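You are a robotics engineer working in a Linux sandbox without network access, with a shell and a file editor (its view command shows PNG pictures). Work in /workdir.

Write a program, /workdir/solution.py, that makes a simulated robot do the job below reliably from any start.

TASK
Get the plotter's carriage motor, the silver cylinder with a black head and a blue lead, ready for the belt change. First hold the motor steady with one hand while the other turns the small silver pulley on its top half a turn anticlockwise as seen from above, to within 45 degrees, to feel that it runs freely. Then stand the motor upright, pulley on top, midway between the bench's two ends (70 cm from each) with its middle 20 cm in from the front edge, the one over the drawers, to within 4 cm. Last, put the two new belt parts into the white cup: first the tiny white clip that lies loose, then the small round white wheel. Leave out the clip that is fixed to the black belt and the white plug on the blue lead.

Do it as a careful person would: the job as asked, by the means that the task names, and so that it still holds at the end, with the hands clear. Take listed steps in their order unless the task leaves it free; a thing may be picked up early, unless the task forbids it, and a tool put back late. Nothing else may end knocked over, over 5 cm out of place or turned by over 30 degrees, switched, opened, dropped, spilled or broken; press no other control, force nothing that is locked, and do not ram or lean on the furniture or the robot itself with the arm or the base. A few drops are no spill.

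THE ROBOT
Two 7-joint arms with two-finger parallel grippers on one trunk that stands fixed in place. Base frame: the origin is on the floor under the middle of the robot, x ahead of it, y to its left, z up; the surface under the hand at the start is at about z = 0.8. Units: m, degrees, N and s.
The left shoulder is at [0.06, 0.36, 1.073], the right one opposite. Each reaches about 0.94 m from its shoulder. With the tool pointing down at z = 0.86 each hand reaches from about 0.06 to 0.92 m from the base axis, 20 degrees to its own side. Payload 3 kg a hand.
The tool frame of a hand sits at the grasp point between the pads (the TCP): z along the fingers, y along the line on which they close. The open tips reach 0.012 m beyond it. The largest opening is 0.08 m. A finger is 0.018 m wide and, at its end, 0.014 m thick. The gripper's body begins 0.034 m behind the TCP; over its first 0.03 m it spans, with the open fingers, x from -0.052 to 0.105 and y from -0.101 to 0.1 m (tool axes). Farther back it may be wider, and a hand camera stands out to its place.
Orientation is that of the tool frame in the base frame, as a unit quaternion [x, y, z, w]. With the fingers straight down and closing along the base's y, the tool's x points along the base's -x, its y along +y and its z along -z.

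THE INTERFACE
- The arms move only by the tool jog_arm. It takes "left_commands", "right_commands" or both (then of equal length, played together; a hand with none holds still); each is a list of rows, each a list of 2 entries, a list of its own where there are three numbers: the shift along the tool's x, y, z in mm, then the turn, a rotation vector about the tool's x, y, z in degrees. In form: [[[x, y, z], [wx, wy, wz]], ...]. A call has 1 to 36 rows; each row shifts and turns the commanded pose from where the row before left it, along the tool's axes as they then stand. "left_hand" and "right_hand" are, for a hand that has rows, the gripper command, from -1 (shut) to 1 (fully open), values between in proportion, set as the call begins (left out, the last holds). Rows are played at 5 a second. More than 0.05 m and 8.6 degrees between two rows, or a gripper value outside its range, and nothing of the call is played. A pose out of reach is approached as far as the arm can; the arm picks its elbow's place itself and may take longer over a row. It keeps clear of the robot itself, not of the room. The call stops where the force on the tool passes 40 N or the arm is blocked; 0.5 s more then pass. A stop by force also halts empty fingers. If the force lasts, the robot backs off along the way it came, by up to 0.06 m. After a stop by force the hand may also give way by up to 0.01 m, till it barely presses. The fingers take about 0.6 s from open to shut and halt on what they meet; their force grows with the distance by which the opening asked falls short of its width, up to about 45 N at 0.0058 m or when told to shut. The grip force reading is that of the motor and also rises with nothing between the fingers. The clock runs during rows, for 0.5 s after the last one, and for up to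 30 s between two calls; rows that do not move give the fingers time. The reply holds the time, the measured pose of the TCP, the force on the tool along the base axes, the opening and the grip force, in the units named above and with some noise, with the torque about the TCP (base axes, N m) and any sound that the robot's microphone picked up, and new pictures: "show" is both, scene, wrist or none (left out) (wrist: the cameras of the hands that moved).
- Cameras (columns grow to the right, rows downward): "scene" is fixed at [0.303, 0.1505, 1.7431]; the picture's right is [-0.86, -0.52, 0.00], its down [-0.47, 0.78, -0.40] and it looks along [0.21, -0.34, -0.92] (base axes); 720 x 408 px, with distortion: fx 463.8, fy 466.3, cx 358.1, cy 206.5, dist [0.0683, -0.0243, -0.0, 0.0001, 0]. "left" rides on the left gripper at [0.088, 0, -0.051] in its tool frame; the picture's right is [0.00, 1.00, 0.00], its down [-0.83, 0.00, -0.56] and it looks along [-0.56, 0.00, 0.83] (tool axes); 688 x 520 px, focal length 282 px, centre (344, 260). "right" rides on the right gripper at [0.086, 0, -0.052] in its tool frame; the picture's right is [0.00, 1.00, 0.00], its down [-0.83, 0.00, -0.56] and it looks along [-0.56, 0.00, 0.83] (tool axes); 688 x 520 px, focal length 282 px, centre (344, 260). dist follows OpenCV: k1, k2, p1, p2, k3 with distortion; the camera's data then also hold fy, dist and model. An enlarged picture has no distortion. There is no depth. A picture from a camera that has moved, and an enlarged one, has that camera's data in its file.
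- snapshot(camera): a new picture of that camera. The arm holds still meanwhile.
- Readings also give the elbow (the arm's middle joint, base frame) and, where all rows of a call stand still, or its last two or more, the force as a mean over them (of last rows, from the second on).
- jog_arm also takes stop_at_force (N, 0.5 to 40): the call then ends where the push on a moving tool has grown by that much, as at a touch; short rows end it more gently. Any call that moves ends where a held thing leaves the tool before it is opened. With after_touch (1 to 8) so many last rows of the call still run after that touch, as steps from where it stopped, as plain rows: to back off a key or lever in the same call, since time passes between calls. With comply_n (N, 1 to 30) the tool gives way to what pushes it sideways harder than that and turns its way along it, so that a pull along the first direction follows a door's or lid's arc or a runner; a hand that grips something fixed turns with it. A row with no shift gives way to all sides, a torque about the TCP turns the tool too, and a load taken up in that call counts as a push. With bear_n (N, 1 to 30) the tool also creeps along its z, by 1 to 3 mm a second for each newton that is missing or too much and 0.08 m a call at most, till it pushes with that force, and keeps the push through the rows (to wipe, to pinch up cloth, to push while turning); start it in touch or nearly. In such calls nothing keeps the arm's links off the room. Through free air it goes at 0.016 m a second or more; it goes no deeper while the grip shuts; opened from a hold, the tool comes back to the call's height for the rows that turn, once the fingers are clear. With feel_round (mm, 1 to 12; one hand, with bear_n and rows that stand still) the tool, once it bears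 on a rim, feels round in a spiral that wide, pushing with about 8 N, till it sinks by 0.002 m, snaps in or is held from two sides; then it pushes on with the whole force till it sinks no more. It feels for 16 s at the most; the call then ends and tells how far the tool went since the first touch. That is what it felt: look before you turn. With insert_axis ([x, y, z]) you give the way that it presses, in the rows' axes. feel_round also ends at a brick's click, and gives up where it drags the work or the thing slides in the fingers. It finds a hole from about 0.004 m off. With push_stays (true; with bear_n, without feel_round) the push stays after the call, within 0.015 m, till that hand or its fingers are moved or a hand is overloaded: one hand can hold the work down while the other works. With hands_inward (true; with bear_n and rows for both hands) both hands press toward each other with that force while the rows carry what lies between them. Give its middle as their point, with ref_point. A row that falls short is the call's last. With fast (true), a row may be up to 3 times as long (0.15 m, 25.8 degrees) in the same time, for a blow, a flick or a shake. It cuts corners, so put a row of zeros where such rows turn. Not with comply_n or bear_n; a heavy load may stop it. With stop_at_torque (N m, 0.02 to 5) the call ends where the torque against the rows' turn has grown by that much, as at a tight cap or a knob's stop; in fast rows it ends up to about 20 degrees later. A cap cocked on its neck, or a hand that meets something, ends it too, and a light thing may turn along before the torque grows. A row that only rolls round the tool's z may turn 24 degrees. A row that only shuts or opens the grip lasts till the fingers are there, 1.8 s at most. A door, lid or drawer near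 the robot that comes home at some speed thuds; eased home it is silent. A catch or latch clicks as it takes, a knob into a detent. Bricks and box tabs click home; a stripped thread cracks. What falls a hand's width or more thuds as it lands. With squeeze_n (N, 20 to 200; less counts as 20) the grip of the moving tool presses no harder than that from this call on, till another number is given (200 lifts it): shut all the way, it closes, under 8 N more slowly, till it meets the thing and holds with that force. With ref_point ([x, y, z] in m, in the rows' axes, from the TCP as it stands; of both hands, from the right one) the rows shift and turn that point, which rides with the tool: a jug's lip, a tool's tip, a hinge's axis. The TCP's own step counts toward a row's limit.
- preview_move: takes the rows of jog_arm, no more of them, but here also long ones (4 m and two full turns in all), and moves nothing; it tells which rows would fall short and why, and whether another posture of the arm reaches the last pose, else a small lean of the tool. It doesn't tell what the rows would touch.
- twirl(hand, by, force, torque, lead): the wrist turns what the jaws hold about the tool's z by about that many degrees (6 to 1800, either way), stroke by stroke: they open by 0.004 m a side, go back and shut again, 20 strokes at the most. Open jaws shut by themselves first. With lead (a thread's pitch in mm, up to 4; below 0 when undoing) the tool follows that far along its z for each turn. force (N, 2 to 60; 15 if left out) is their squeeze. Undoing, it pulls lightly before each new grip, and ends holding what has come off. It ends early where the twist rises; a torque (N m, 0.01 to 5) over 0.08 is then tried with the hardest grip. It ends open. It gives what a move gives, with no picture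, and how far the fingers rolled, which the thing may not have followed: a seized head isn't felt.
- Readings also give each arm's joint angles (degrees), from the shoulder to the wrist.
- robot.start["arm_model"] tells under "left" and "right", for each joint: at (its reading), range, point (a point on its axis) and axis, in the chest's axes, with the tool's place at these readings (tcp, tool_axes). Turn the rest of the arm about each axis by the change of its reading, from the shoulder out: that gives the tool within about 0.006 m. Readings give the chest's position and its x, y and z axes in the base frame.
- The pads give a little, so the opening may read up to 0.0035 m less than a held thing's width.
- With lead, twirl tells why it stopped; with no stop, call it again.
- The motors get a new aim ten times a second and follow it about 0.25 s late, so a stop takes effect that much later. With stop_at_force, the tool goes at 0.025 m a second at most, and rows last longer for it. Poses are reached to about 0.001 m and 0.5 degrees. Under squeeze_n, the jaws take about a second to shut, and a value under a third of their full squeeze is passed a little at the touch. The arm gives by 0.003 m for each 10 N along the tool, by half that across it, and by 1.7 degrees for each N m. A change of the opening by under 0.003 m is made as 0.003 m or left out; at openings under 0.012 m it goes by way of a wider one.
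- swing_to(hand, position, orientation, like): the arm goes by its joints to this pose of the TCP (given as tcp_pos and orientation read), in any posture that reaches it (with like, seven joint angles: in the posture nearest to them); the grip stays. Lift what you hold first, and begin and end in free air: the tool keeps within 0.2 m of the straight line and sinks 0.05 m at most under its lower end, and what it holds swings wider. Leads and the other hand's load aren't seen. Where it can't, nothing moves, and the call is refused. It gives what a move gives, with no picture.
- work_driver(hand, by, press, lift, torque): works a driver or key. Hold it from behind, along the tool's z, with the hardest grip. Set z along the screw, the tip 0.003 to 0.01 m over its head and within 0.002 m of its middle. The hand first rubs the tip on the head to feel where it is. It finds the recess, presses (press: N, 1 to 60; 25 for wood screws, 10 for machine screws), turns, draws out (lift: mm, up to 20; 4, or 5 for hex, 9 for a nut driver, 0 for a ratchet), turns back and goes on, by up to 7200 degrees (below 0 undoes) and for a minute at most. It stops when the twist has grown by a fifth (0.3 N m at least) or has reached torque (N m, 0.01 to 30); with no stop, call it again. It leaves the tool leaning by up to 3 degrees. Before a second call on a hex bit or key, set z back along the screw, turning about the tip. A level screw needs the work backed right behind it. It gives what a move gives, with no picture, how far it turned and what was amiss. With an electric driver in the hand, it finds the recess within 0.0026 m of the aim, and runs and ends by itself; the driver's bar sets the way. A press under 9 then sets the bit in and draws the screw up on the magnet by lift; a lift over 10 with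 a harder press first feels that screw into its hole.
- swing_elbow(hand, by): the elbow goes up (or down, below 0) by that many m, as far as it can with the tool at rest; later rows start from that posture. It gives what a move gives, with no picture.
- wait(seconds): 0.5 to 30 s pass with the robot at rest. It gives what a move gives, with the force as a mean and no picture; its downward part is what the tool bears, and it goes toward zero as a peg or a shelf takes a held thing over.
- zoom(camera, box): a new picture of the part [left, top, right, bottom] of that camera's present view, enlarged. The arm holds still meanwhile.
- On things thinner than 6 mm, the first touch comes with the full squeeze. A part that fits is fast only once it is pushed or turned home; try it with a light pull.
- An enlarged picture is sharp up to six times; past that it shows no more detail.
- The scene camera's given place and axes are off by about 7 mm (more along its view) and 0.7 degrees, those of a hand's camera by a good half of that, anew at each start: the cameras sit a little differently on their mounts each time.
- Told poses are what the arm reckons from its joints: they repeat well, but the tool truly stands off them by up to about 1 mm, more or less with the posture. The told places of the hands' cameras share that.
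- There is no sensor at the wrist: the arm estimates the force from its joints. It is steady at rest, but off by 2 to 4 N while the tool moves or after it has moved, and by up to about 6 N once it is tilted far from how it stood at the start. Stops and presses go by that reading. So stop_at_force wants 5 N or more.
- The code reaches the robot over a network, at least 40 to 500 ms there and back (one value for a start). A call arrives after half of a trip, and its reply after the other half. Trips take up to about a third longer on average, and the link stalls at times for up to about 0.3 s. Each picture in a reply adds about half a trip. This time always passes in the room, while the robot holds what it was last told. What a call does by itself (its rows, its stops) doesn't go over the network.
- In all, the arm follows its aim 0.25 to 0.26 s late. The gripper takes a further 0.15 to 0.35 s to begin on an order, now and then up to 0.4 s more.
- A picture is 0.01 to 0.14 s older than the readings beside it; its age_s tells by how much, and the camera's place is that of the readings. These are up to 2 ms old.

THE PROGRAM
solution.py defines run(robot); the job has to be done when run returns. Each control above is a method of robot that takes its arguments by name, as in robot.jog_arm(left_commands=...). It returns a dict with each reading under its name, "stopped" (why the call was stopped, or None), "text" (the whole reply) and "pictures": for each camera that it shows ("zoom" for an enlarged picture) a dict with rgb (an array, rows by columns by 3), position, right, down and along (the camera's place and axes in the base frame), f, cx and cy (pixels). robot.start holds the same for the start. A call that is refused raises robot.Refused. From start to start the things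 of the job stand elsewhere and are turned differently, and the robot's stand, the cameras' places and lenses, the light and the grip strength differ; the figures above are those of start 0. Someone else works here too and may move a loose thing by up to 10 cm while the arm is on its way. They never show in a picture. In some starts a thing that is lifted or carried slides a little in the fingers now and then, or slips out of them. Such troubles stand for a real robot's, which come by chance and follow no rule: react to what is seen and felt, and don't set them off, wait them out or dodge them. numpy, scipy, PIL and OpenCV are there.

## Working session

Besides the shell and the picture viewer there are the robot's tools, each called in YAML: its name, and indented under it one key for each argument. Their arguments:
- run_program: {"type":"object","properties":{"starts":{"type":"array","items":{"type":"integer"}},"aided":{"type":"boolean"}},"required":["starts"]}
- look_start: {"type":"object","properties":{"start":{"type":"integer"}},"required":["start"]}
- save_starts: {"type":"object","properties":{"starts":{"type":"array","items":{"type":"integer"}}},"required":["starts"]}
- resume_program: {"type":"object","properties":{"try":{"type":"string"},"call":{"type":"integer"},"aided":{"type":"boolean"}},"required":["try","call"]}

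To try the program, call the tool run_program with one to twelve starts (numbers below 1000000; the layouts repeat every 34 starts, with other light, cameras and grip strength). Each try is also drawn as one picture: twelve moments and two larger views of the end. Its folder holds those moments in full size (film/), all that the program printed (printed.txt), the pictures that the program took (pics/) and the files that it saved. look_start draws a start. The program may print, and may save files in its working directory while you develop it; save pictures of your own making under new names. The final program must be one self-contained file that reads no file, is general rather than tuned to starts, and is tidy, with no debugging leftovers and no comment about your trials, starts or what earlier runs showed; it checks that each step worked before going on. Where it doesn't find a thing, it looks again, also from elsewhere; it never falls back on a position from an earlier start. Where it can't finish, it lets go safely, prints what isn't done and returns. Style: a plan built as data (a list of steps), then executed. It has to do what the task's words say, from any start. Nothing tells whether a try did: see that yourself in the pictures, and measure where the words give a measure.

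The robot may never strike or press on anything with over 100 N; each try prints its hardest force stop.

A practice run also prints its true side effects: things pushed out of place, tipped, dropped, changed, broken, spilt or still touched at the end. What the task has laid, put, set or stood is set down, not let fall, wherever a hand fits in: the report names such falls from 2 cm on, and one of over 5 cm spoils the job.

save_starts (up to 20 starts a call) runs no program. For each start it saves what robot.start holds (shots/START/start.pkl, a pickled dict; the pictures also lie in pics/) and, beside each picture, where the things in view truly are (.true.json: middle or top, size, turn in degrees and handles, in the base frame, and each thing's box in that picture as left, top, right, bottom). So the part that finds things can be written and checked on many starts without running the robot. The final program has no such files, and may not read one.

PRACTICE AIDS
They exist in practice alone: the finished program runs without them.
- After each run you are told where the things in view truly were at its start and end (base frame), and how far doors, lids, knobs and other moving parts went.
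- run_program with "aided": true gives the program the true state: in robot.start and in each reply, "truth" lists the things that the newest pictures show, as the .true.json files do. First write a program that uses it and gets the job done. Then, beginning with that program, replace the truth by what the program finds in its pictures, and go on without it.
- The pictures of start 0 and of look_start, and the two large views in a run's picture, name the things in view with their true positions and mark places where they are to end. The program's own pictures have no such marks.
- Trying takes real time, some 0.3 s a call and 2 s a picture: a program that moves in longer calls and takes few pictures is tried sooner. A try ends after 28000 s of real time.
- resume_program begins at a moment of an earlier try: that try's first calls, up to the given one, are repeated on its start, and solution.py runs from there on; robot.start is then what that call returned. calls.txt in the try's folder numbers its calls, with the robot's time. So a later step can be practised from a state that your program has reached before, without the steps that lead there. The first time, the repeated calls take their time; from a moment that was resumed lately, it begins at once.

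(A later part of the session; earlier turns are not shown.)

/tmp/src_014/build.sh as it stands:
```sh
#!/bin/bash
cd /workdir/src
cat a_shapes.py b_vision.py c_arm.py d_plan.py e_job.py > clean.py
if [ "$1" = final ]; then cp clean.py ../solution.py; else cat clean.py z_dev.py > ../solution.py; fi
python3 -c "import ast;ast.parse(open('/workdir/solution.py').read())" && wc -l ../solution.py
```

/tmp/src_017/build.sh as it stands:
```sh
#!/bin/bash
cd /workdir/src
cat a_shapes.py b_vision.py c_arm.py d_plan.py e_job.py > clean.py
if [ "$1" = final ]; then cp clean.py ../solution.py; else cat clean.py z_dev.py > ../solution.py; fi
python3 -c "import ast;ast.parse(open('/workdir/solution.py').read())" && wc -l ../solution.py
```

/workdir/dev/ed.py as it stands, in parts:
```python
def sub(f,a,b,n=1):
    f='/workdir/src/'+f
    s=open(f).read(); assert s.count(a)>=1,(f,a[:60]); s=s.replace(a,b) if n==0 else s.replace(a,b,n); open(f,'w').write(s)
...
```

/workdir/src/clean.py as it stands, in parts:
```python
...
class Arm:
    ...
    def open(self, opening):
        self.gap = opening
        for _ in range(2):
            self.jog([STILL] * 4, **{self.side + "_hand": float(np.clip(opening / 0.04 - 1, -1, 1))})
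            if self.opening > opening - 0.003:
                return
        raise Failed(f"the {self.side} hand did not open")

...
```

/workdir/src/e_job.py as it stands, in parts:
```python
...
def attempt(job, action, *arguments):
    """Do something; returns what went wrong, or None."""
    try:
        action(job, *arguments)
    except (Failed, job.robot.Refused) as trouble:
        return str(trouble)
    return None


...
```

```bash
cd /workdir/runs; grep -H "TRUTH carriage motor.*moved" 0*/log.txt | grep -v 008_start20 | awk '{t=$(NF-2); y=$(NF-3); m=$NF; if (m>30 && (t>1 || y>-84 || y<-96)) print}' | cut -c1-140 | head -40
```

```text
008_start14/log.txt:[87 167s]    TRUTH carriage motor [0.55, 0.01, 0.867] -97.0 0 moved 103
008_start16/log.txt:[74 143s]    TRUTH carriage motor [0.497, -0.001, 0.859] -146.0 0 moved 110
008_start8/log.txt:[87 143s]    TRUTH carriage motor [0.558, -0.035, 0.867] -103.0 0 moved 83
010_start14/log.txt:[74 144s]    TRUTH carriage motor [0.55, 0.01, 0.866] -97.0 1 moved 103
010_start16/log.txt:[74 141s]    TRUTH carriage motor [0.504, -0.002, 0.859] -133.0 0 moved 102
010_start2/log.txt:[74 127s]    TRUTH carriage motor [0.606, -0.038, 0.859] -76.0 0 moved 96
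010_start20/log.txt:[74 141s]    TRUTH carriage motor [0.606, -0.036, 0.866] -72.0 0 moved 91
010_start8/log.txt:[86 140s]    TRUTH carriage motor [0.56, -0.035, 0.867] -104.0 0 moved 82
012_start10/log.txt:[77 132s]    TRUTH carriage motor [0.499, -0.032, 0.86] -91.0 2 moved 105
012_start17/log.txt:[74 122s]    TRUTH carriage motor [0.546, -0.037, 0.867] -120.0 0 moved 87
012_start25/log.txt:[74 128s]    TRUTH carriage motor [0.599, -0.037, 0.866] -111.0 0 moved 91
012_start28/log.txt:[74 130s]    TRUTH carriage motor [0.601, -0.041, 0.865] -106.0 1 moved 85
013_start33/log.txt:[101 206s]    TRUTH carriage motor [0.607, -0.043, 0.859] -76.0 0 moved 56
013_start37/log.txt:[104 213s]    TRUTH carriage motor [0.603, 0.016, 0.859] -82.0 0 moved 67
013_start62/log.txt:[149 299s]    TRUTH carriage motor [0.647, -0.062, 0.866] -103.0 0 moved 34
013_start62/log.txt:[176 360s]    TRUTH carriage motor [0.6, -0.038, 0.866] -105.0 0 moved 53
014_start1000/log.txt:[74 131s]    TRUTH carriage motor [0.544, 0.016, 0.867] -97.0 0 moved 110
014_start1002/log.txt:[86 156s]    TRUTH carriage motor [0.495, 0.008, 0.867] -155.0 0 moved 113
014_start1003/log.txt:[74 134s]    TRUTH carriage motor [0.545, -0.039, 0.866] -120.0 0 moved 88
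014_start1006/log.txt:[77 142s]    TRUTH carriage motor [0.602, -0.042, 0.867] -72.0 0 moved 96
014_start1007/log.txt:[74 146s]    TRUTH carriage motor [0.597, -0.093, 0.863] -97.0 2 moved 111
014_start1009/log.txt:[74 125s]    TRUTH carriage motor [0.553, 0.013, 0.859] -73.0 0 moved 99
014_start1009/log.txt:[172 280s]    TRUTH carriage motor [0.526, -0.035, 0.859] 83.0 0 moved 58
014_start1009/log.txt:[210 336s]    TRUTH carriage motor [0.532, 0.025, 0.867] 93.0 0 moved 95
014_start1011/log.txt:[74 124s]    TRUTH carriage motor [0.6, -0.045, 0.865] -111.0 0 moved 93
015_start1016/log.txt:[107 198s]    TRUTH carriage motor [0.761, -0.054, 0.836] -87.0 79 moved 67
017_start1020/log.txt:[74 136s]    TRUTH carriage motor [0.498, -0.047, 0.867] -109.0 0 moved 115
017_start1043/log.txt:[74 131s]    TRUTH carriage motor [0.551, 0.009, 0.859] -76.0 0 moved 100
018_start1043/log.txt:[74 131s]    TRUTH carriage motor [0.553, 0.01, 0.859] -75.0 0 moved 98
```

```bash
cd /workdir/dev; PYTHONPATH=. python3 - <<'E'
from ed import *
sub('e_job.py','except (Failed, job.robot.Refused) as trouble:','except (Failed, job.robot.Refused, ValueError, cv2.error) as trouble:')
E
cd ../src; ./build.sh final; awk 'length>120' clean.py; python3 -m pyflakes clean.py 2>/dev/null; python3 - <<'E'
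import ast,re
s=open('/workdir/solution.py').read(); t=ast.parse(s)
names=set()
for n in ast.walk(t):
    if isinstance(n,(ast.FunctionDef,ast.ClassDef)): names.add(n.name)
    if isinstance(n,ast.Name) and isinstance(n.ctx,ast.Store): names.add(n.id)
    if isinstance(n,ast.Attribute) and isinstance(n.ctx,ast.Store): names.add(n.attr)
    if isinstance(n,ast.alias): names.add(n.name.split('.')[-1] if not n.asname else n.asname)
print([n for n in names if len(re.findall(r'\b'+n+r'\b',s))<2])
print(re.findall(r'.*(?:open\(["\']|truth|pickle|start \d|TODO|debug).*',s))
E
grep -n "#" /workdir/solution.py
```

```text
1519 ../solution.py
[]
[]
28:# ---------------------------------------------------------------- geometry
80:# ------------------------------------------------------------------ shapes
96:# solids show in the picture as `look`; `extra` ones only take up room. `level` is the height of the main
97:# outline, `size` that outline's length and breadth, and `fill` the part of the oblong round it that it fills.
122:# The ways in which each part can rest on the bench, the usual one first.
193:# ------------------------------------------------------------------ vision
405:# A small white thing, which fills the part `fill` of the oblong round it. Of a ring close round it, `crowded` is
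406:# the part that is not bare bench, `blue` the blue area (mm2), and `belted` the dark area off the barer of its ends.
521:# What lies in the cup: places on its edges, counted from the cup's middle, and the area (mm2) that they span.
547:# ------------------------------------------------------------------ motion
777:# ---------------------------------------------------------------- planning
786:# Ways to stand in the cup, as the hand's pitch and how far ahead of the cup's middle it is.
967:# --------------------------------------------------------------------- job
969:# Camera places for a look over the whole bench, as x, y, height and pitch, and shifts for further looks.
977:# The least area (mm2) that each part adds to what shows in the cup.
994:    # ---- looking
1149:    # ---- holding and letting go
1186:    # ---- the motor
1304:    # ---- the parts
```

run_program:
  starts: [2040,2041,2042,2043,2044,2045,2046,2047,2048,2049,2050,2051]

```text
start 2040: the program ran to its end; ended at 350 s after 193 calls; force stops 0; side effects: none; picture: runs/019_start2040/film.png
truly, at the start (base frame, m): carriage motor middle [0.605, -0.085, 0.859], turned -109.0 degrees; motor pulley middle [0.595, -0.071, 0.92], turned to -0.0 degrees (shut 0.0, open 360.0); service bench top [0.62, -0.03, 0.8], turned -90.0 degrees; spare belt clip middle [0.553, -0.366, 0.81], turned -165.0 degrees; rinsing cup middle [0.458, -0.325, 0.828], turned 50.0 degrees; spare idler pulley middle [0.513, 0.162, 0.807], turned -149.0 degrees; right mount screw middle [0.595, -0.09, 0.908], turned -109.0 degrees; tension spring middle [0.637, -0.11, 0.912], turned -109.0 degrees; left mount screw middle [0.596, -0.048, 0.908], turned -109.0 degrees; rear mount screw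 middle [0.628, -0.067, 0.908], turned -109.0 degrees; star screwdriver middle [0.434, -0.45, 0.813], turned -90.0 degrees; volts dial middle [0.794, 0.255, 0.861], turned to 0.0 degrees (shut 0.0, open 240.0); sponge middle [0.635, 0.25, 0.816]; lid middle [0.935, 0.08, 0.943], turned -90.0 degrees; tester power switch middle [0.789, 0.311, 0.855], turned to -12.0 degrees (shut -12.0, open 12.0); motor lead middle [0.607, 0.035, 0.803]
truly, at the end (base frame, m): carriage motor middle [0.498, -0.034, 0.859], turned -109.0 degrees; motor pulley middle [0.487, -0.02, 0.92], turned to 179.5 degrees (shut 0.0, open 360.0); service bench top [0.62, -0.03, 0.8], turned -90.0 degrees; spare belt clip middle [0.452, -0.331, 0.814], turned -141.0 degrees; rinsing cup middle [0.458, -0.326, 0.828], turned 51.0 degrees; spare idler pulley middle [0.462, -0.316, 0.814], turned 129.0 degrees; star screwdriver middle [0.434, -0.45, 0.813], turned -90.0 degrees; foam swab middle [0.497, -0.533, 0.806], turned -90.0 degrees; cover screw middle [0.47, -0.653, 0.807], turned -135.0 degrees; cover screw middle [0.489, -0.628, 0.807], turned -130.0 degrees; steel parts dish middle [0.48, -0.65, 0.813], turned -90.0 degrees; cover screw middle [0.49, -0.669, 0.807], turned 100.0 degrees; felt oiler middle [0.578, -0.505, 0.807], turned -87.0 degrees
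truly, parts that move: motor pulley turns from 0 (shut) to 360 (open) degrees: -0 at the start, -0.1 to 179.7 on the way, 179.5 at the end; volts dial turns from 0 (shut) to 240 (open) degrees: 0 at the start, 0 to 0 on the way, 0 at the end; tester power switch turns from -12 (shut) to 12 (open) degrees: -12 at the start, -12 to -12 on the way, -12 at the end; middle bench drawer slides from 0 (shut) to 330 (open) mm: 0 at the start, 0 to 0 on the way, 0 at the end; right bench drawer slides from 0 (shut) to 330 (open) mm: 0 at the start, 0 to 0 on the way, 0 at the end; left bench drawer slides from 0 (shut) to 330 (open) mm: 0 at the start, 0 to 0 on the way, 0 at the end
put the wheel into the cup: stopped in row 23 (right hand): the held thing left the tool; the commanded pose is now the measured one
The job is done.

start 2041: the program ran to its end; ended at 318 s after 172 calls; force stops 0; side effects: none; picture: runs/019_start2041/film.png
truly, at the start (base frame, m): carriage motor middle [0.648, -0.066, 0.859], turned -90.0 degrees; motor pulley middle [0.633, -0.056, 0.92], turned to -0.0 degrees (shut 0.0, open 360.0); service bench top [0.67, -0.03, 0.8], turned -90.0 degrees; spare belt clip middle [0.575, -0.162, 0.81], turned -97.0 degrees; rinsing cup middle [0.725, -0.2, 0.828], turned -80.0 degrees; spare idler pulley middle [0.537, 0.197, 0.807], turned -104.0 degrees; left mount screw middle [0.627, -0.034, 0.908], turned -90.0 degrees; rear mount screw middle [0.664, -0.042, 0.908], turned -90.0 degrees; sponge middle [0.685, 0.25, 0.816]; tension spring middle [0.686, -0.079, 0.912], turned -90.0 degrees; volts dial middle [0.844, 0.255, 0.861], turned to 0.0 degrees (shut 0.0, open 240.0); motor lead middle [0.611, 0.048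, 0.803]; tester power switch middle [0.839, 0.311, 0.855], turned to -12.0 degrees (shut -12.0, open 12.0); motor tester middle [0.865, 0.25, 0.829], turned -90.0 degrees; motor lead plug middle [0.492, 0.069, 0.806], turned 90.0 degrees; lid middle [0.985, 0.08, 0.943], turned -90.0 degrees
truly, at the end (base frame, m): carriage motor middle [0.551, -0.041, 0.859], turned -90.0 degrees; motor pulley middle [0.536, -0.031, 0.92], turned to 180.0 degrees (shut 0.0, open 360.0); service bench top [0.67, -0.03, 0.8], turned -90.0 degrees; spare belt clip middle [0.726, -0.181, 0.808], turned 92.0 degrees; rinsing cup middle [0.725, -0.199, 0.828], turned -80.0 degrees; spare idler pulley middle [0.738, -0.212, 0.811], turned -161.0 degrees; star screwdriver middle [0.484, -0.45, 0.813], turned -90.0 degrees; cover screw middle [0.52, -0.653, 0.807], turned -135.0 degrees; foam swab middle [0.548, -0.533, 0.806], turned -90.0 degrees; steel parts dish middle [0.53, -0.65, 0.813], turned -90.0 degrees; cover screw middle [0.539, -0.628, 0.807], turned -130.0 degrees; cover screw middle [0.54, -0.669, 0.807], turned 100.0 degrees; felt oiler middle [0.628, -0.505, 0.807], turned -87.0 degrees
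truly, parts that move: motor pulley turns from 0 (shut) to 360 (open) degrees: -0 at the start, -0 to 180 on the way, 180 at the end; volts dial turns from 0 (shut) to 240 (open) degrees: 0 at the start, 0 to 0 on the way, 0 at the end; tester power switch turns from -12 (shut) to 12 (open) degrees: -12 at the start, -12 to -12 on the way, -12 at the end; middle bench drawer slides from 0 (shut) to 330 (open) mm: 0 at the start, 0 to 0 on the way, 0 at the end; right bench drawer slides from 0 (shut) to 330 (open) mm: 0 at the start, 0 to 0 on the way, 0 at the end; left bench drawer slides from 0 (shut) to 330 (open) mm: 0 at the start, 0 to 0 on the way, 0 at the end
The job is done.

start 2042: the program ran to its end; ended at 319 s after 177 calls; force stops 0; side effects: none; picture: runs/019_start2042/film.png
truly, at the start (base frame, m): carriage motor middle [0.697, -0.066, 0.859], turned -90.0 degrees; motor pulley middle [0.683, -0.056, 0.92], turned to -0.0 degrees (shut 0.0, open 360.0); service bench top [0.72, -0.03, 0.8], turned -90.0 degrees; spare belt clip middle [0.783, -0.074, 0.81], turned -44.0 degrees; rinsing cup middle [0.634, -0.25, 0.828], turned -44.0 degrees; spare idler pulley middle [0.611, 0.276, 0.807], turned 42.0 degrees; sponge middle [0.735, 0.25, 0.816]; star screwdriver middle [0.534, -0.45, 0.813], turned -90.0 degrees; left mount screw middle [0.677, -0.034, 0.908], turned -90.0 degrees; rear mount screw middle [0.714, -0.042, 0.908], turned -90.0 degrees; right mount screw middle [0.69, -0.074, 0.908], turned -90.0 degrees; motor lead plug middle [0.542, 0.069, 0.806], turned 90.0 degrees; tension spring middle [0.736, -0.08, 0.912], turned -90.0 degrees; felt oiler middle [0.678, -0.505, 0.807], turned -87.0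 degrees; motor lead middle [0.661, 0.048, 0.803]; foam swab middle [0.597, -0.533, 0.806], turned -90.0 degrees
truly, at the end (base frame, m): carriage motor middle [0.604, -0.04, 0.859], turned -84.0 degrees; motor pulley middle [0.589, -0.032, 0.92], turned to 177.8 degrees (shut 0.0, open 360.0); service bench top [0.72, -0.03, 0.8], turned -90.0 degrees; spare belt clip middle [0.641, -0.248, 0.814], turned -51.0 degrees; rinsing cup middle [0.634, -0.25, 0.828], turned -44.0 degrees; spare idler pulley middle [0.626, -0.236, 0.811], turned -26.0 degrees; star screwdriver middle [0.534, -0.45, 0.813], turned -90.0 degrees; foam swab middle [0.597, -0.533, 0.806], turned -90.0 degrees; steel parts dish middle [0.58, -0.65, 0.813], turned -90.0 degrees
truly, parts that move: motor pulley turns from 0 (shut) to 360 (open) degrees: -0 at the start, -0.1 to 177.8 on the way, 177.8 at the end; volts dial turns from 0 (shut) to 240 (open) degrees: 0 at the start, 0 to 0 on the way, 0 at the end; tester power switch turns from -12 (shut) to 12 (open) degrees: -12 at the start, -12 to -12 on the way, -12 at the end; middle bench drawer slides from 0 (shut) to 330 (open) mm: 0 at the start, 0 to 0 on the way, 0 at the end; left bench drawer slides from 0 (shut) to 330 (open) mm: 0 at the start, 0 to 0 on the way, 0 at the end
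The job is done.

start 2043: the program ran to its end; ended at 321 s after 177 calls; force stops 0; side effects: none; picture: runs/019_start2043/film.png
truly, at the start (base frame, m): carriage motor middle [0.697, -0.016, 0.859], turned -90.0 degrees; motor pulley middle [0.683, -0.006, 0.92], turned to -0.0 degrees (shut 0.0, open 360.0); service bench top [0.72, 0.02, 0.8], turned -90.0 degrees; spare belt clip middle [0.556, -0.278, 0.81], turned -82.0 degrees; rinsing cup middle [0.667, -0.294, 0.828], turned 41.0 degrees; spare idler pulley middle [0.583, 0.233, 0.807], turned -67.0 degrees; star screwdriver middle [0.534, -0.4, 0.813], turned -90.0 degrees; foam swab middle [0.597, -0.483, 0.806], turned -90.0 degrees; felt oiler middle [0.678, -0.455, 0.807], turned -87.0 degrees; left mount screw middle [0.677, 0.016, 0.908], turned -90.0 degrees; motor lead plug middle [0.542, 0.119, 0.806], turned 90.0 degrees; cover screw middle [0.589, -0.578, 0.807], turned -130.0 degrees; steel parts dish middle [0.58, -0.6, 0.813], turned -90.0 degrees; cover screw middle [0.57, -0.603, 0.807], turned -135.0 degrees; rear mount screw middle [0.714, 0.008, 0.908], turned -90.0 degrees; right mount screw middle [0.69, -0.024, 0.908], turned -90.0 degrees
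truly, at the end (base frame, m): carriage motor middle [0.604, 0.015, 0.859], turned -90.0 degrees; motor pulley middle [0.59, 0.025, 0.92], turned to 178.0 degrees (shut 0.0, open 360.0); service bench top [0.72, 0.02, 0.8], turned -90.0 degrees; spare belt clip middle [0.765, -0.283, 0.814], turned -92.0 degrees; rinsing cup middle [0.755, -0.285, 0.828], turned 38.0 degrees; spare idler pulley middle [0.753, -0.299, 0.811], turned 125.0 degrees; steel parts dish middle [0.58, -0.6, 0.813], turned -90.0 degrees; foam swab middle [0.597, -0.483, 0.806], turned -90.0 degrees; star screwdriver middle [0.534, -0.4, 0.813], turned -90.0 degrees
truly, parts that move: motor pulley turns from 0 (shut) to 360 (open) degrees: -0 at the start, -0.5 to 178 on the way, 178 at the end; middle bench drawer slides from 0 (shut) to 330 (open) mm: 0 at the start, 0 to 0 on the way, 0 at the end; volts dial turns from 0 (shut) to 240 (open) degrees: 0 at the start, 0 to 0 on the way, 0 at the end; tester power switch turns from -12 (shut) to 12 (open) degrees: -12 at the start, -12 to -12 on the way, -12 at the end; right bench drawer slides from 0 (shut) to 330 (open) mm: 0 at the start, 0 to 0 on the way, 0 at the end
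The job is done.

start 2044: the program ran to its end; ended at 311 s after 166 calls; force stops 0; side effects: none; picture: runs/019_start2044/film.png
truly, at the start (base frame, m): carriage motor middle [0.648, -0.116, 0.859], turned -90.0 degrees; motor pulley middle [0.633, -0.106, 0.92], turned to -0.0 degrees (shut 0.0, open 360.0); service bench top [0.67, -0.08, 0.8], turned -90.0 degrees; spare belt clip middle [0.763, -0.283, 0.81], turned 134.0 degrees; rinsing cup middle [0.522, -0.305, 0.828], turned -114.0 degrees; spare idler pulley middle [0.562, 0.083, 0.807], turned -40.0 degrees; motor lead plug middle [0.492, 0.019, 0.806], turned 90.0 degrees; left mount screw middle [0.627, -0.084, 0.908], turned -90.0 degrees; rear mount screw middle [0.664, -0.092, 0.908], turned -90.0 degrees; right mount screw middle [0.64, -0.124, 0.908], turned -90.0 degrees; motor lead middle [0.611, -0.002, 0.803]; tension spring middle [0.686, -0.129, 0.912], turned -90.0 degrees; star screwdriver middle [0.484, -0.5, 0.813], turned -90.0 degrees; sponge middle [0.685, 0.2, 0.816]; felt oiler middle [0.628, -0.555, 0.807], turned -87.0 degrees; foam swab middle [0.548, -0.583, 0.806], turned -90.0 degrees
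truly, at the end (base frame, m): carriage motor middle [0.551, -0.083, 0.859], turned -91.0 degrees; motor pulley middle [0.537, -0.073, 0.92], turned to 176.2 degrees (shut 0.0, open 360.0); service bench top [0.67, -0.08, 0.8], turned -90.0 degrees; spare belt clip middle [0.513, -0.328, 0.814], turned 64.0 degrees; rinsing cup middle [0.522, -0.305, 0.828], turned -114.0 degrees; spare idler pulley middle [0.521, -0.312, 0.811], turned -50.0 degrees; star screwdriver middle [0.484, -0.5, 0.813], turned -90.0 degrees; foam swab middle [0.548, -0.583, 0.806], turned -90.0 degrees; cover screw middle [0.52, -0.703, 0.807], turned -135.0 degrees; cover screw middle [0.539, -0.678, 0.807], turned -130.0 degrees; steel parts dish middle [0.53, -0.7, 0.813], turned -90.0 degrees; cover screw middle [0.54, -0.719, 0.807], turned 100.0 degrees; felt oiler middle [0.628, -0.555, 0.807], turned -87.0 degrees
truly, parts that move: motor pulley turns from 0 (shut) to 360 (open) degrees: -0 at the start, -0.4 to 176.2 on the way, 176.2 at the end; volts dial turns from 0 (shut) to 240 (open) degrees: 0 at the start, 0 to 0 on the way, 0 at the end; tester power switch turns from -12 (shut) to 12 (open) degrees: -12 at the start, -12 to -12 on the way, -12 at the end; middle bench drawer slides from 0 (shut) to 330 (open) mm: 0 at the start, 0 to 0 on the way, 0 at the end
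The job is done.

start 2045: the program ran to its end; ended at 295 s after 173 calls; force stops 0; side effects: none; picture: runs/019_start2045/film.png
truly, at the start (base frame, m): carriage motor middle [0.648, -0.066, 0.859], turned -90.0 degrees; motor pulley middle [0.633, -0.056, 0.92], turned to -0.0 degrees (shut 0.0, open 360.0); service bench top [0.67, -0.03, 0.8], turned -90.0 degrees; spare belt clip middle [0.718, -0.074, 0.81], turned 9.0 degrees; rinsing cup middle [0.66, -0.26, 0.828], turned 88.0 degrees; spare idler pulley middle [0.555, 0.056, 0.807], turned 30.0 degrees; left mount screw middle [0.627, -0.034, 0.908], turned -90.0 degrees; star screwdriver middle [0.484, -0.45, 0.813], turned -90.0 degrees; right mount screw middle [0.64, -0.074, 0.908], turned -90.0 degrees; motor lead plug middle [0.492, 0.069, 0.806], turned 90.0 degrees; tension spring middle [0.686, -0.079, 0.912], turned -90.0 degrees; motor lead middle [0.612, 0.05, 0.803]; felt oiler middle [0.628, -0.505, 0.807], turned -87.0 degrees; foam swab middle [0.548, -0.533, 0.806], turned -90.0 degrees; sponge middle [0.685, 0.25, 0.816]
truly, at the end (base frame, m): carriage motor middle [0.55, -0.038, 0.859], turned -91.0 degrees; motor pulley middle [0.535, -0.028, 0.92], turned to 173.3 degrees (shut 0.0, open 360.0); service bench top [0.67, -0.03, 0.8], turned -90.0 degrees; spare belt clip middle [0.661, -0.275, 0.814], turned -12.0 degrees; rinsing cup middle [0.662, -0.26, 0.828], turned 86.0 degrees; spare idler pulley middle [0.665, -0.245, 0.811], turned 5.0 degrees; star screwdriver middle [0.484, -0.45, 0.813], turned -90.0 degrees; cover screw middle [0.52, -0.653, 0.807], turned -135.0 degrees; foam swab middle [0.548, -0.533, 0.806], turned -90.0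 degrees; steel parts dish middle [0.53, -0.65, 0.813], turned -90.0 degrees; cover screw middle [0.539, -0.628, 0.807], turned -130.0 degrees; cover screw middle [0.54, -0.669, 0.807], turned 100.0 degrees; felt oiler middle [0.628, -0.505, 0.807], turned -87.0 degrees
truly, parts that move: motor pulley turns from 0 (shut) to 360 (open) degrees: -0 at the start, -0.7 to 173.3 on the way, 173.3 at the end; volts dial turns from 0 (shut) to 240 (open) degrees: 0 at the start, 0 to 0 on the way, 0 at the end; tester power switch turns from -12 (shut) to 12 (open) degrees: -12 at the start, -12 to -12 on the way, -12 at the end; middle bench drawer slides from 0 (shut) to 330 (open) mm: 0 at the start, 0 to 0 on the way, 0 at the end
The job is done.

start 2046: the program ran to its end; ended at 306 s after 170 calls; force stops 0; side effects: none; picture: runs/019_start2046/film.png
truly, at the start (base frame, m): carriage motor middle [0.648, -0.066, 0.859], turned -90.0 degrees; motor pulley middle [0.633, -0.056, 0.92], turned to -0.0 degrees (shut 0.0, open 360.0); service bench top [0.67, -0.03, 0.8], turned -90.0 degrees; spare belt clip middle [0.59, -0.41, 0.81], turned 9.0 degrees; rinsing cup middle [0.533, -0.302, 0.828], turned -116.0 degrees; spare idler pulley middle [0.552, 0.257, 0.807], turned -166.0 degrees; left mount screw middle [0.627, -0.034, 0.908], turned -90.0 degrees; motor lead plug middle [0.492, 0.069, 0.806], turned 90.0 degrees; rear mount screw middle [0.664, -0.042, 0.908], turned -90.0 degrees; motor lead middle [0.611, 0.048, 0.803]; right mount screw middle [0.64, -0.074, 0.908], turned -90.0 degrees; sponge middle [0.685, 0.25, 0.816]; tension spring middle [0.686, -0.079, 0.912], turned -90.0 degrees; star screwdriver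 middle [0.484, -0.45, 0.813], turned -90.0 degrees; foam swab middle [0.548, -0.533, 0.806], turned -90.0 degrees; felt oiler middle [0.628, -0.505, 0.807], turned -87.0 degrees
truly, at the end (base frame, m): carriage motor middle [0.548, -0.033, 0.859], turned -90.0 degrees; motor pulley middle [0.533, -0.023, 0.92], turned to 179.0 degrees (shut 0.0, open 360.0); service bench top [0.67, -0.03, 0.8], turned -90.0 degrees; spare belt clip middle [0.536, -0.311, 0.814], turned 14.0 degrees; rinsing cup middle [0.534, -0.301, 0.828], turned -115.0 degrees; spare idler pulley middle [0.552, -0.296, 0.814], turned 111.0 degrees; star screwdriver middle [0.484, -0.45, 0.813], turned -90.0 degrees; cover screw middle [0.52, -0.653, 0.807], turned -135.0 degrees; foam swab middle [0.548, -0.533, 0.806], turned -90.0 degrees; steel parts dish middle [0.53, -0.65, 0.813], turned -90.0 degrees; cover screw middle [0.539, -0.628, 0.807], turned -130.0 degrees; cover screw middle [0.54, -0.669, 0.807], turned 100.0 degrees; felt oiler middle [0.628, -0.505, 0.807], turned -87.0 degrees
truly, parts that move: motor pulley turns from 0 (shut) to 360 (open) degrees: -0 at the start, -0.6 to 179 on the way, 179 at the end; volts dial turns from 0 (shut) to 240 (open) degrees: 0 at the start, 0 to 0 on the way, 0 at the end; tester power switch turns from -12 (shut) to 12 (open) degrees: -12 at the start, -12 to -12 on the way, -12 at the end; middle bench drawer slides from 0 (shut) to 330 (open) mm: 0 at the start, 0 to 0 on the way, 0 at the end
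The job is done.

start 2047: the program ran to its end; ended at 397 s after 225 calls; force stops 0; side effects: none; picture: runs/019_start2047/film.png
truly, at the start (base frame, m): carriage motor middle [0.646, -0.094, 0.859], turned -95.0 degrees; motor pulley middle [0.633, -0.083, 0.92], turned to -0.0 degrees (shut 0.0, open 360.0); service bench top [0.67, -0.08, 0.8], turned -90.0 degrees; spare belt clip middle [0.622, -0.3, 0.81], turned 166.0 degrees; rinsing cup middle [0.474, -0.198, 0.828], turned 80.0 degrees; spare idler pulley middle [0.564, 0.209, 0.807], turned 21.0 degrees; sponge middle [0.685, 0.2, 0.816]; right mount screw middle [0.638, -0.101, 0.908], turned -95.0 degrees; left mount screw middle [0.629, -0.06, 0.908], turned -95.0 degrees; tension spring middle [0.683, -0.111, 0.912], turned -95.0 degrees; volts dial middle [0.844, 0.205, 0.861], turned to 0.0 degrees (shut 0.0, open 240.0); rear mount screw middle [0.665, -0.072, 0.908], turned -95.0 degrees; motor lead middle [0.621, 0.023, 0.803]; star screwdriver middle [0.484, -0.5, 0.813], turned -90.0 degrees; tester power switch middle [0.839, 0.261, 0.855], turned to -12.0 degrees (shut -12.0, open 12.0); motor lead plug middle [0.504, 0.055, 0.806], turned 84.0 degrees
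truly, at the end (base frame, m): carriage motor middle [0.546, -0.092, 0.859], turned -95.0 degrees; motor pulley middle [0.532, -0.081, 0.92], turned to 175.8 degrees (shut 0.0, open 360.0); service bench top [0.67, -0.08, 0.8], turned -90.0 degrees; spare belt clip middle [0.468, -0.22, 0.814], turned 169.0 degrees; rinsing cup middle [0.473, -0.198, 0.828], turned 80.0 degrees; spare idler pulley middle [0.478, -0.19, 0.811], turned 6.0 degrees; star screwdriver middle [0.484, -0.5, 0.813], turned -90.0 degrees; foam swab middle [0.547, -0.583, 0.806], turned -90.0 degrees; cover screw middle [0.52, -0.703, 0.807], turned -135.0 degrees; cover screw middle [0.539, -0.678, 0.807], turned -130.0 degrees; steel parts dish middle [0.53, -0.7, 0.813], turned -90.0 degrees; felt oiler middle [0.628, -0.555, 0.807], turned -87.0 degrees
truly, parts that move: motor pulley turns from 0 (shut) to 360 (open) degrees: -0 at the start, -0.7 to 175.8 on the way, 175.8 at the end; volts dial turns from 0 (shut) to 240 (open) degrees: 0 at the start, 0 to 0 on the way, 0 at the end; tester power switch turns from -12 (shut) to 12 (open) degrees: -12 at the start, -12 to -12 on the way, -12 at the end; middle bench drawer slides from 0 (shut) to 330 (open) mm: 0 at the start, 0 to 0 on the way, 0 at the end
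put the wheel into the cup: stopped in row 10 (left hand): the held thing left the tool; the commanded pose is now the measured one
put the wheel into the cup: the wheel is no longer where it was
The job is done.

start 2048: the program ran to its end; ended at 284 s after 184 calls; force stops 0; side effects: none; picture: runs/019_start2048/film.png
truly, at the start (base frame, m): carriage motor middle [0.626, -0.084, 0.859], turned -104.0 degrees; motor pulley middle [0.614, -0.071, 0.92], turned to -0.0 degrees (shut 0.0, open 360.0); service bench top [0.67, -0.03, 0.8], turned -90.0 degrees; spare belt clip middle [0.466, 0.004, 0.81], turned 66.0 degrees; rinsing cup middle [0.523, -0.304, 0.828], turned 55.0 degrees; spare idler pulley middle [0.557, 0.12, 0.807], turned -31.0 degrees; left mount screw middle [0.613, -0.048, 0.908], turned -104.0 degrees; right mount screw middle [0.616, -0.09, 0.908], turned -104.0 degrees; tension spring middle [0.66, -0.106, 0.912], turned -104.0 degrees; rear mount screw middle [0.647, -0.064, 0.908], turned -104.0 degrees; motor lead plug middle [0.507, 0.084, 0.806], turned 76.0 degrees; motor lead middle [0.617, 0.035, 0.803]; sponge middle [0.685, 0.25, 0.816]; star screwdriver middle [0.484, -0.45, 0.813], turned -90.0 degrees; volts dial middle [0.844, 0.255, 0.861], turned to 0.0 degrees (shut 0.0, open 240.0); tester power switch middle [0.839, 0.311, 0.855], turned to -12.0 degrees (shut -12.0, open 12.0)
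truly, at the end (base frame, m): carriage motor middle [0.554, -0.035, 0.859], turned -104.0 degrees; motor pulley middle [0.542, -0.022, 0.92], turned to 175.9 degrees (shut 0.0, open 360.0); service bench top [0.67, -0.03, 0.8], turned -90.0 degrees; spare belt clip middle [0.53, -0.318, 0.814], turned 33.0 degrees; rinsing cup middle [0.523, -0.304, 0.828], turned 55.0 degrees; spare idler pulley middle [0.509, -0.29, 0.814], turned 164.0 degrees; star screwdriver middle [0.484, -0.45, 0.813], turned -90.0 degrees; cover screw middle [0.52, -0.653, 0.807], turned -135.0 degrees; foam swab middle [0.548, -0.533, 0.806], turned -90.0 degrees; steel parts dish middle [0.53, -0.65, 0.813], turned -90.0 degrees; cover screw middle [0.539, -0.628, 0.807], turned -130.0 degrees; felt oiler middle [0.628, -0.505, 0.807], turned -87.0 degrees
truly, parts that move: motor pulley turns from 0 (shut) to 360 (open) degrees: -0 at the start, -0.3 to 176 on the way, 175.9 at the end; volts dial turns from 0 (shut) to 240 (open) degrees: 0 at the start, 0 to 0 on the way, 0 at the end; tester power switch turns from -12 (shut) to 12 (open) degrees: -12 at the start, -12 to -12 on the way, -12 at the end; middle bench drawer slides from 0 (shut) to 330 (open) mm: 0 at the start, 0 to 0 on the way, 0 at the end; left bench drawer slides from 0 (shut) to 330 (open) mm: 0 at the start, 0 to 0 on the way, 0 at the end
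The job is done.

start 2049: the program ran to its end; ended at 301 s after 166 calls; force stops 0; side effects: none; picture: runs/019_start2049/film.png
truly, at the start (base frame, m): carriage motor middle [0.597, -0.066, 0.859], turned -90.0 degrees; motor pulley middle [0.583, -0.056, 0.92], turned to -0.0 degrees (shut 0.0, open 360.0); service bench top [0.62, -0.03, 0.8], turned -90.0 degrees; spare belt clip middle [0.46, -0.359, 0.81], turned 20.0 degrees; rinsing cup middle [0.567, -0.244, 0.828], turned -176.0 degrees; spare idler pulley middle [0.486, 0.052, 0.807], turned 167.0 degrees; rear mount screw middle [0.614, -0.042, 0.908], turned -90.0 degrees; left mount screw middle [0.577, -0.034, 0.908], turned -90.0 degrees; star screwdriver middle [0.434, -0.45, 0.813], turned -90.0 degrees; tension spring middle [0.636, -0.08, 0.912], turned -90.0 degrees; right mount screw middle [0.59, -0.074, 0.908], turned -90.0 degrees; volts dial middle [0.794, 0.255, 0.861], turned to 0.0 degrees (shut 0.0, open 240.0); sponge middle [0.635, 0.25, 0.816]; motor lead middle [0.561, 0.048, 0.803]; lid middle [0.935, 0.08, 0.943], turned -90.0 degrees; felt oiler middle [0.578, -0.505, 0.807], turned -87.0 degrees
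truly, at the end (base frame, m): carriage motor middle [0.497, -0.043, 0.859], turned -90.0 degrees; motor pulley middle [0.483, -0.033, 0.92], turned to 170.9 degrees (shut 0.0, open 360.0); service bench top [0.62, -0.03, 0.8], turned -90.0 degrees; spare belt clip middle [0.575, -0.251, 0.814], turned 28.0 degrees; rinsing cup middle [0.569, -0.243, 0.828], turned -177.0 degrees; spare idler pulley middle [0.564, -0.23, 0.811], turned -162.0 degrees; star screwdriver middle [0.434, -0.45, 0.813], turned -90.0 degrees; foam swab middle [0.497, -0.533, 0.806], turned -90.0 degrees; cover screw middle [0.47, -0.653, 0.807], turned -135.0 degrees; cover screw middle [0.489, -0.628, 0.807], turned -130.0 degrees; steel parts dish middle [0.48, -0.65, 0.813], turned -90.0 degrees; cover screw middle [0.49, -0.669, 0.807], turned 100.0 degrees; felt oiler middle [0.578, -0.505, 0.807], turned -87.0 degrees
truly, parts that move: motor pulley turns from 0 (shut) to 360 (open) degrees: -0 at the start, -1.9 to 171 on the way, 170.9 at the end; volts dial turns from 0 (shut) to 240 (open) degrees: 0 at the start, 0 to 0 on the way, 0 at the end; tester power switch turns from -12 (shut) to 12 (open) degrees: -12 at the start, -12 to -12 on the way, -12 at the end; middle bench drawer slides from 0 (shut) to 330 (open) mm: 0 at the start, 0 to 0 on the way, 0 at the end; right bench drawer slides from 0 (shut) to 330 (open) mm: 0 at the start, 0 to 0 on the way, 0 at the end
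The job is done.

start 2050: the program ran to its end; ended at 311 s after 170 calls; force stops 0; side effects: none; picture: runs/019_start2050/film.png
truly, at the start (base frame, m): carriage motor middle [0.598, -0.066, 0.859], turned -90.0 degrees; motor pulley middle [0.583, -0.056, 0.92], turned to -0.0 degrees (shut 0.0, open 360.0); service bench top [0.62, -0.03, 0.8], turned -90.0 degrees; spare belt clip middle [0.486, -0.308, 0.81], turned -172.0 degrees; rinsing cup middle [0.568, -0.308, 0.828], turned 79.0 degrees; spare idler pulley middle [0.481, 0.14, 0.807], turned 112.0 degrees; left mount screw middle [0.577, -0.034, 0.908], turned -90.0 degrees; motor lead plug middle [0.442, 0.069, 0.806], turned 90.0 degrees; right mount screw middle [0.59, -0.074, 0.908], turned -90.0 degrees; rear mount screw middle [0.614, -0.042, 0.908], turned -90.0 degrees; tension spring middle [0.636, -0.079, 0.912], turned -90.0 degrees; motor lead middle [0.561, 0.048, 0.803]; star screwdriver middle [0.434, -0.45, 0.813], turned -90.0 degrees; felt oiler middle [0.578, -0.505, 0.807], turned -87.0 degrees; foam swab middle [0.498, -0.533, 0.806], turned -90.0 degrees; middle bench drawer middle [0.46, -0.03, 0.691], slid to 0.0 (shut 0.0, open 0.33)
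truly, at the end (base frame, m): carriage motor middle [0.499, -0.033, 0.859], turned -90.0 degrees; motor pulley middle [0.484, -0.023, 0.92], turned to 175.9 degrees (shut 0.0, open 360.0); service bench top [0.62, -0.03, 0.8], turned -90.0 degrees; spare belt clip middle [0.578, -0.306, 0.814], turned 180.0 degrees; rinsing cup middle [0.568, -0.307, 0.828], turned 79.0 degrees; spare idler pulley middle [0.56, -0.309, 0.811], turned 22.0 degrees; star screwdriver middle [0.434, -0.45, 0.813], turned -90.0 degrees; foam swab middle [0.498, -0.533, 0.806], turned -90.0 degrees; cover screw middle [0.47, -0.653, 0.807], turned -135.0 degrees; cover screw middle [0.489, -0.628, 0.807], turned -130.0 degrees; steel parts dish middle [0.48, -0.65, 0.813], turned -90.0 degrees; cover screw middle [0.49, -0.669, 0.807], turned 100.0 degrees; felt oiler middle [0.578, -0.505, 0.807], turned -87.0 degrees
truly, parts that move: motor pulley turns from 0 (shut) to 360 (open) degrees: -0 at the start, -0.1 to 176 on the way, 175.9 at the end; middle bench drawer slides from 0 (shut) to 330 (open) mm: 0 at the start, 0 to 0 on the way, 0 at the end; volts dial turns from 0 (shut) to 240 (open) degrees: 0 at the start, 0 to 0 on the way, 0 at the end; tester power switch turns from -12 (shut) to 12 (open) degrees: -12 at the start, -12 to -12 on the way, -12 at the end; right bench drawer slides from 0 (shut) to 330 (open) mm: 0 at the start, 0 to 0 on the way, 0 at the end; left bench drawer slides from 0 (shut) to 330 (open) mm: 0 at the start, 0 to 0 on the way, 0 at the end
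The job is done.

start 2051: the program ran to its end; ended at 286 s after 169 calls; force stops 0; side effects: none; picture: runs/019_start2051/film.png
truly, at the start (base frame, m): carriage motor middle [0.648, -0.016, 0.859], turned -90.0 degrees; motor pulley middle [0.633, -0.006, 0.92], turned to -0.0 degrees (shut 0.0, open 360.0); service bench top [0.67, 0.02, 0.8], turned -90.0 degrees; spare belt clip middle [0.593, -0.182, 0.81], turned 162.0 degrees; rinsing cup middle [0.754, -0.126, 0.828], turned -163.0 degrees; spare idler pulley middle [0.557, 0.166, 0.807], turned -35.0 degrees; sponge middle [0.685, 0.3, 0.816]; left mount screw middle [0.627, 0.016, 0.908], turned -90.0 degrees; right mount screw middle [0.64, -0.024, 0.908], turned -90.0 degrees; rear mount screw middle [0.664, 0.008, 0.908], turned -90.0 degrees; tension spring middle [0.686, -0.029, 0.912], turned -90.0 degrees; motor lead middle [0.611, 0.098, 0.803]; motor lead plug middle [0.492, 0.119, 0.806], turned 90.0 degrees; volts dial middle [0.844, 0.305, 0.861], turned to 0.0 degrees (shut 0.0, open 240.0); star screwdriver middle [0.484, -0.4, 0.813], turned -90.0 degrees; tester power switch middle [0.839, 0.361, 0.855], turned to -12.0 degrees (shut -12.0, open 12.0)
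truly, at the end (base frame, m): carriage motor middle [0.551, 0.016, 0.859], turned -90.0 degrees; motor pulley middle [0.536, 0.027, 0.92], turned to 178.7 degrees (shut 0.0, open 360.0); service bench top [0.67, 0.02, 0.8], turned -90.0 degrees; spare belt clip middle [0.76, -0.125, 0.814], turned 110.0 degrees; rinsing cup middle [0.754, -0.126, 0.828], turned -162.0 degrees; spare idler pulley middle [0.752, -0.113, 0.811], turned 70.0 degrees; cover screw middle [0.52, -0.603, 0.807], turned -135.0 degrees; steel parts dish middle [0.53, -0.6, 0.813], turned -90.0 degrees; cover screw middle [0.539, -0.578, 0.807], turned -130.0 degrees; cover screw middle [0.54, -0.619, 0.807], turned 100.0 degrees; foam swab middle [0.548, -0.483, 0.806], turned -90.0 degrees; star screwdriver middle [0.484, -0.4, 0.813], turned -90.0 degrees
truly, parts that move: motor pulley turns from 0 (shut) to 360 (open) degrees: -0 at the start, -0 to 178.7 on the way, 178.7 at the end; volts dial turns from 0 (shut) to 240 (open) degrees: 0 at the start, 0 to 0 on the way, 0 at the end; tester power switch turns from -12 (shut) to 12 (open) degrees: -12 at the start, -12 to -12 on the way, -12 at the end; middle bench drawer slides from 0 (shut) to 330 (open) mm: 0 at the start, 0 to 0 on the way, 0 at the end; right bench drawer slides from 0 (shut) to 330 (open) mm: 0 at the start, 0 to 0 on the way, 0 at the end; left bench drawer slides from 0 (shut) to 330 (open) mm: 0 at the start, 0 to 0 on the way, 0 at the end
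The job is done.
```

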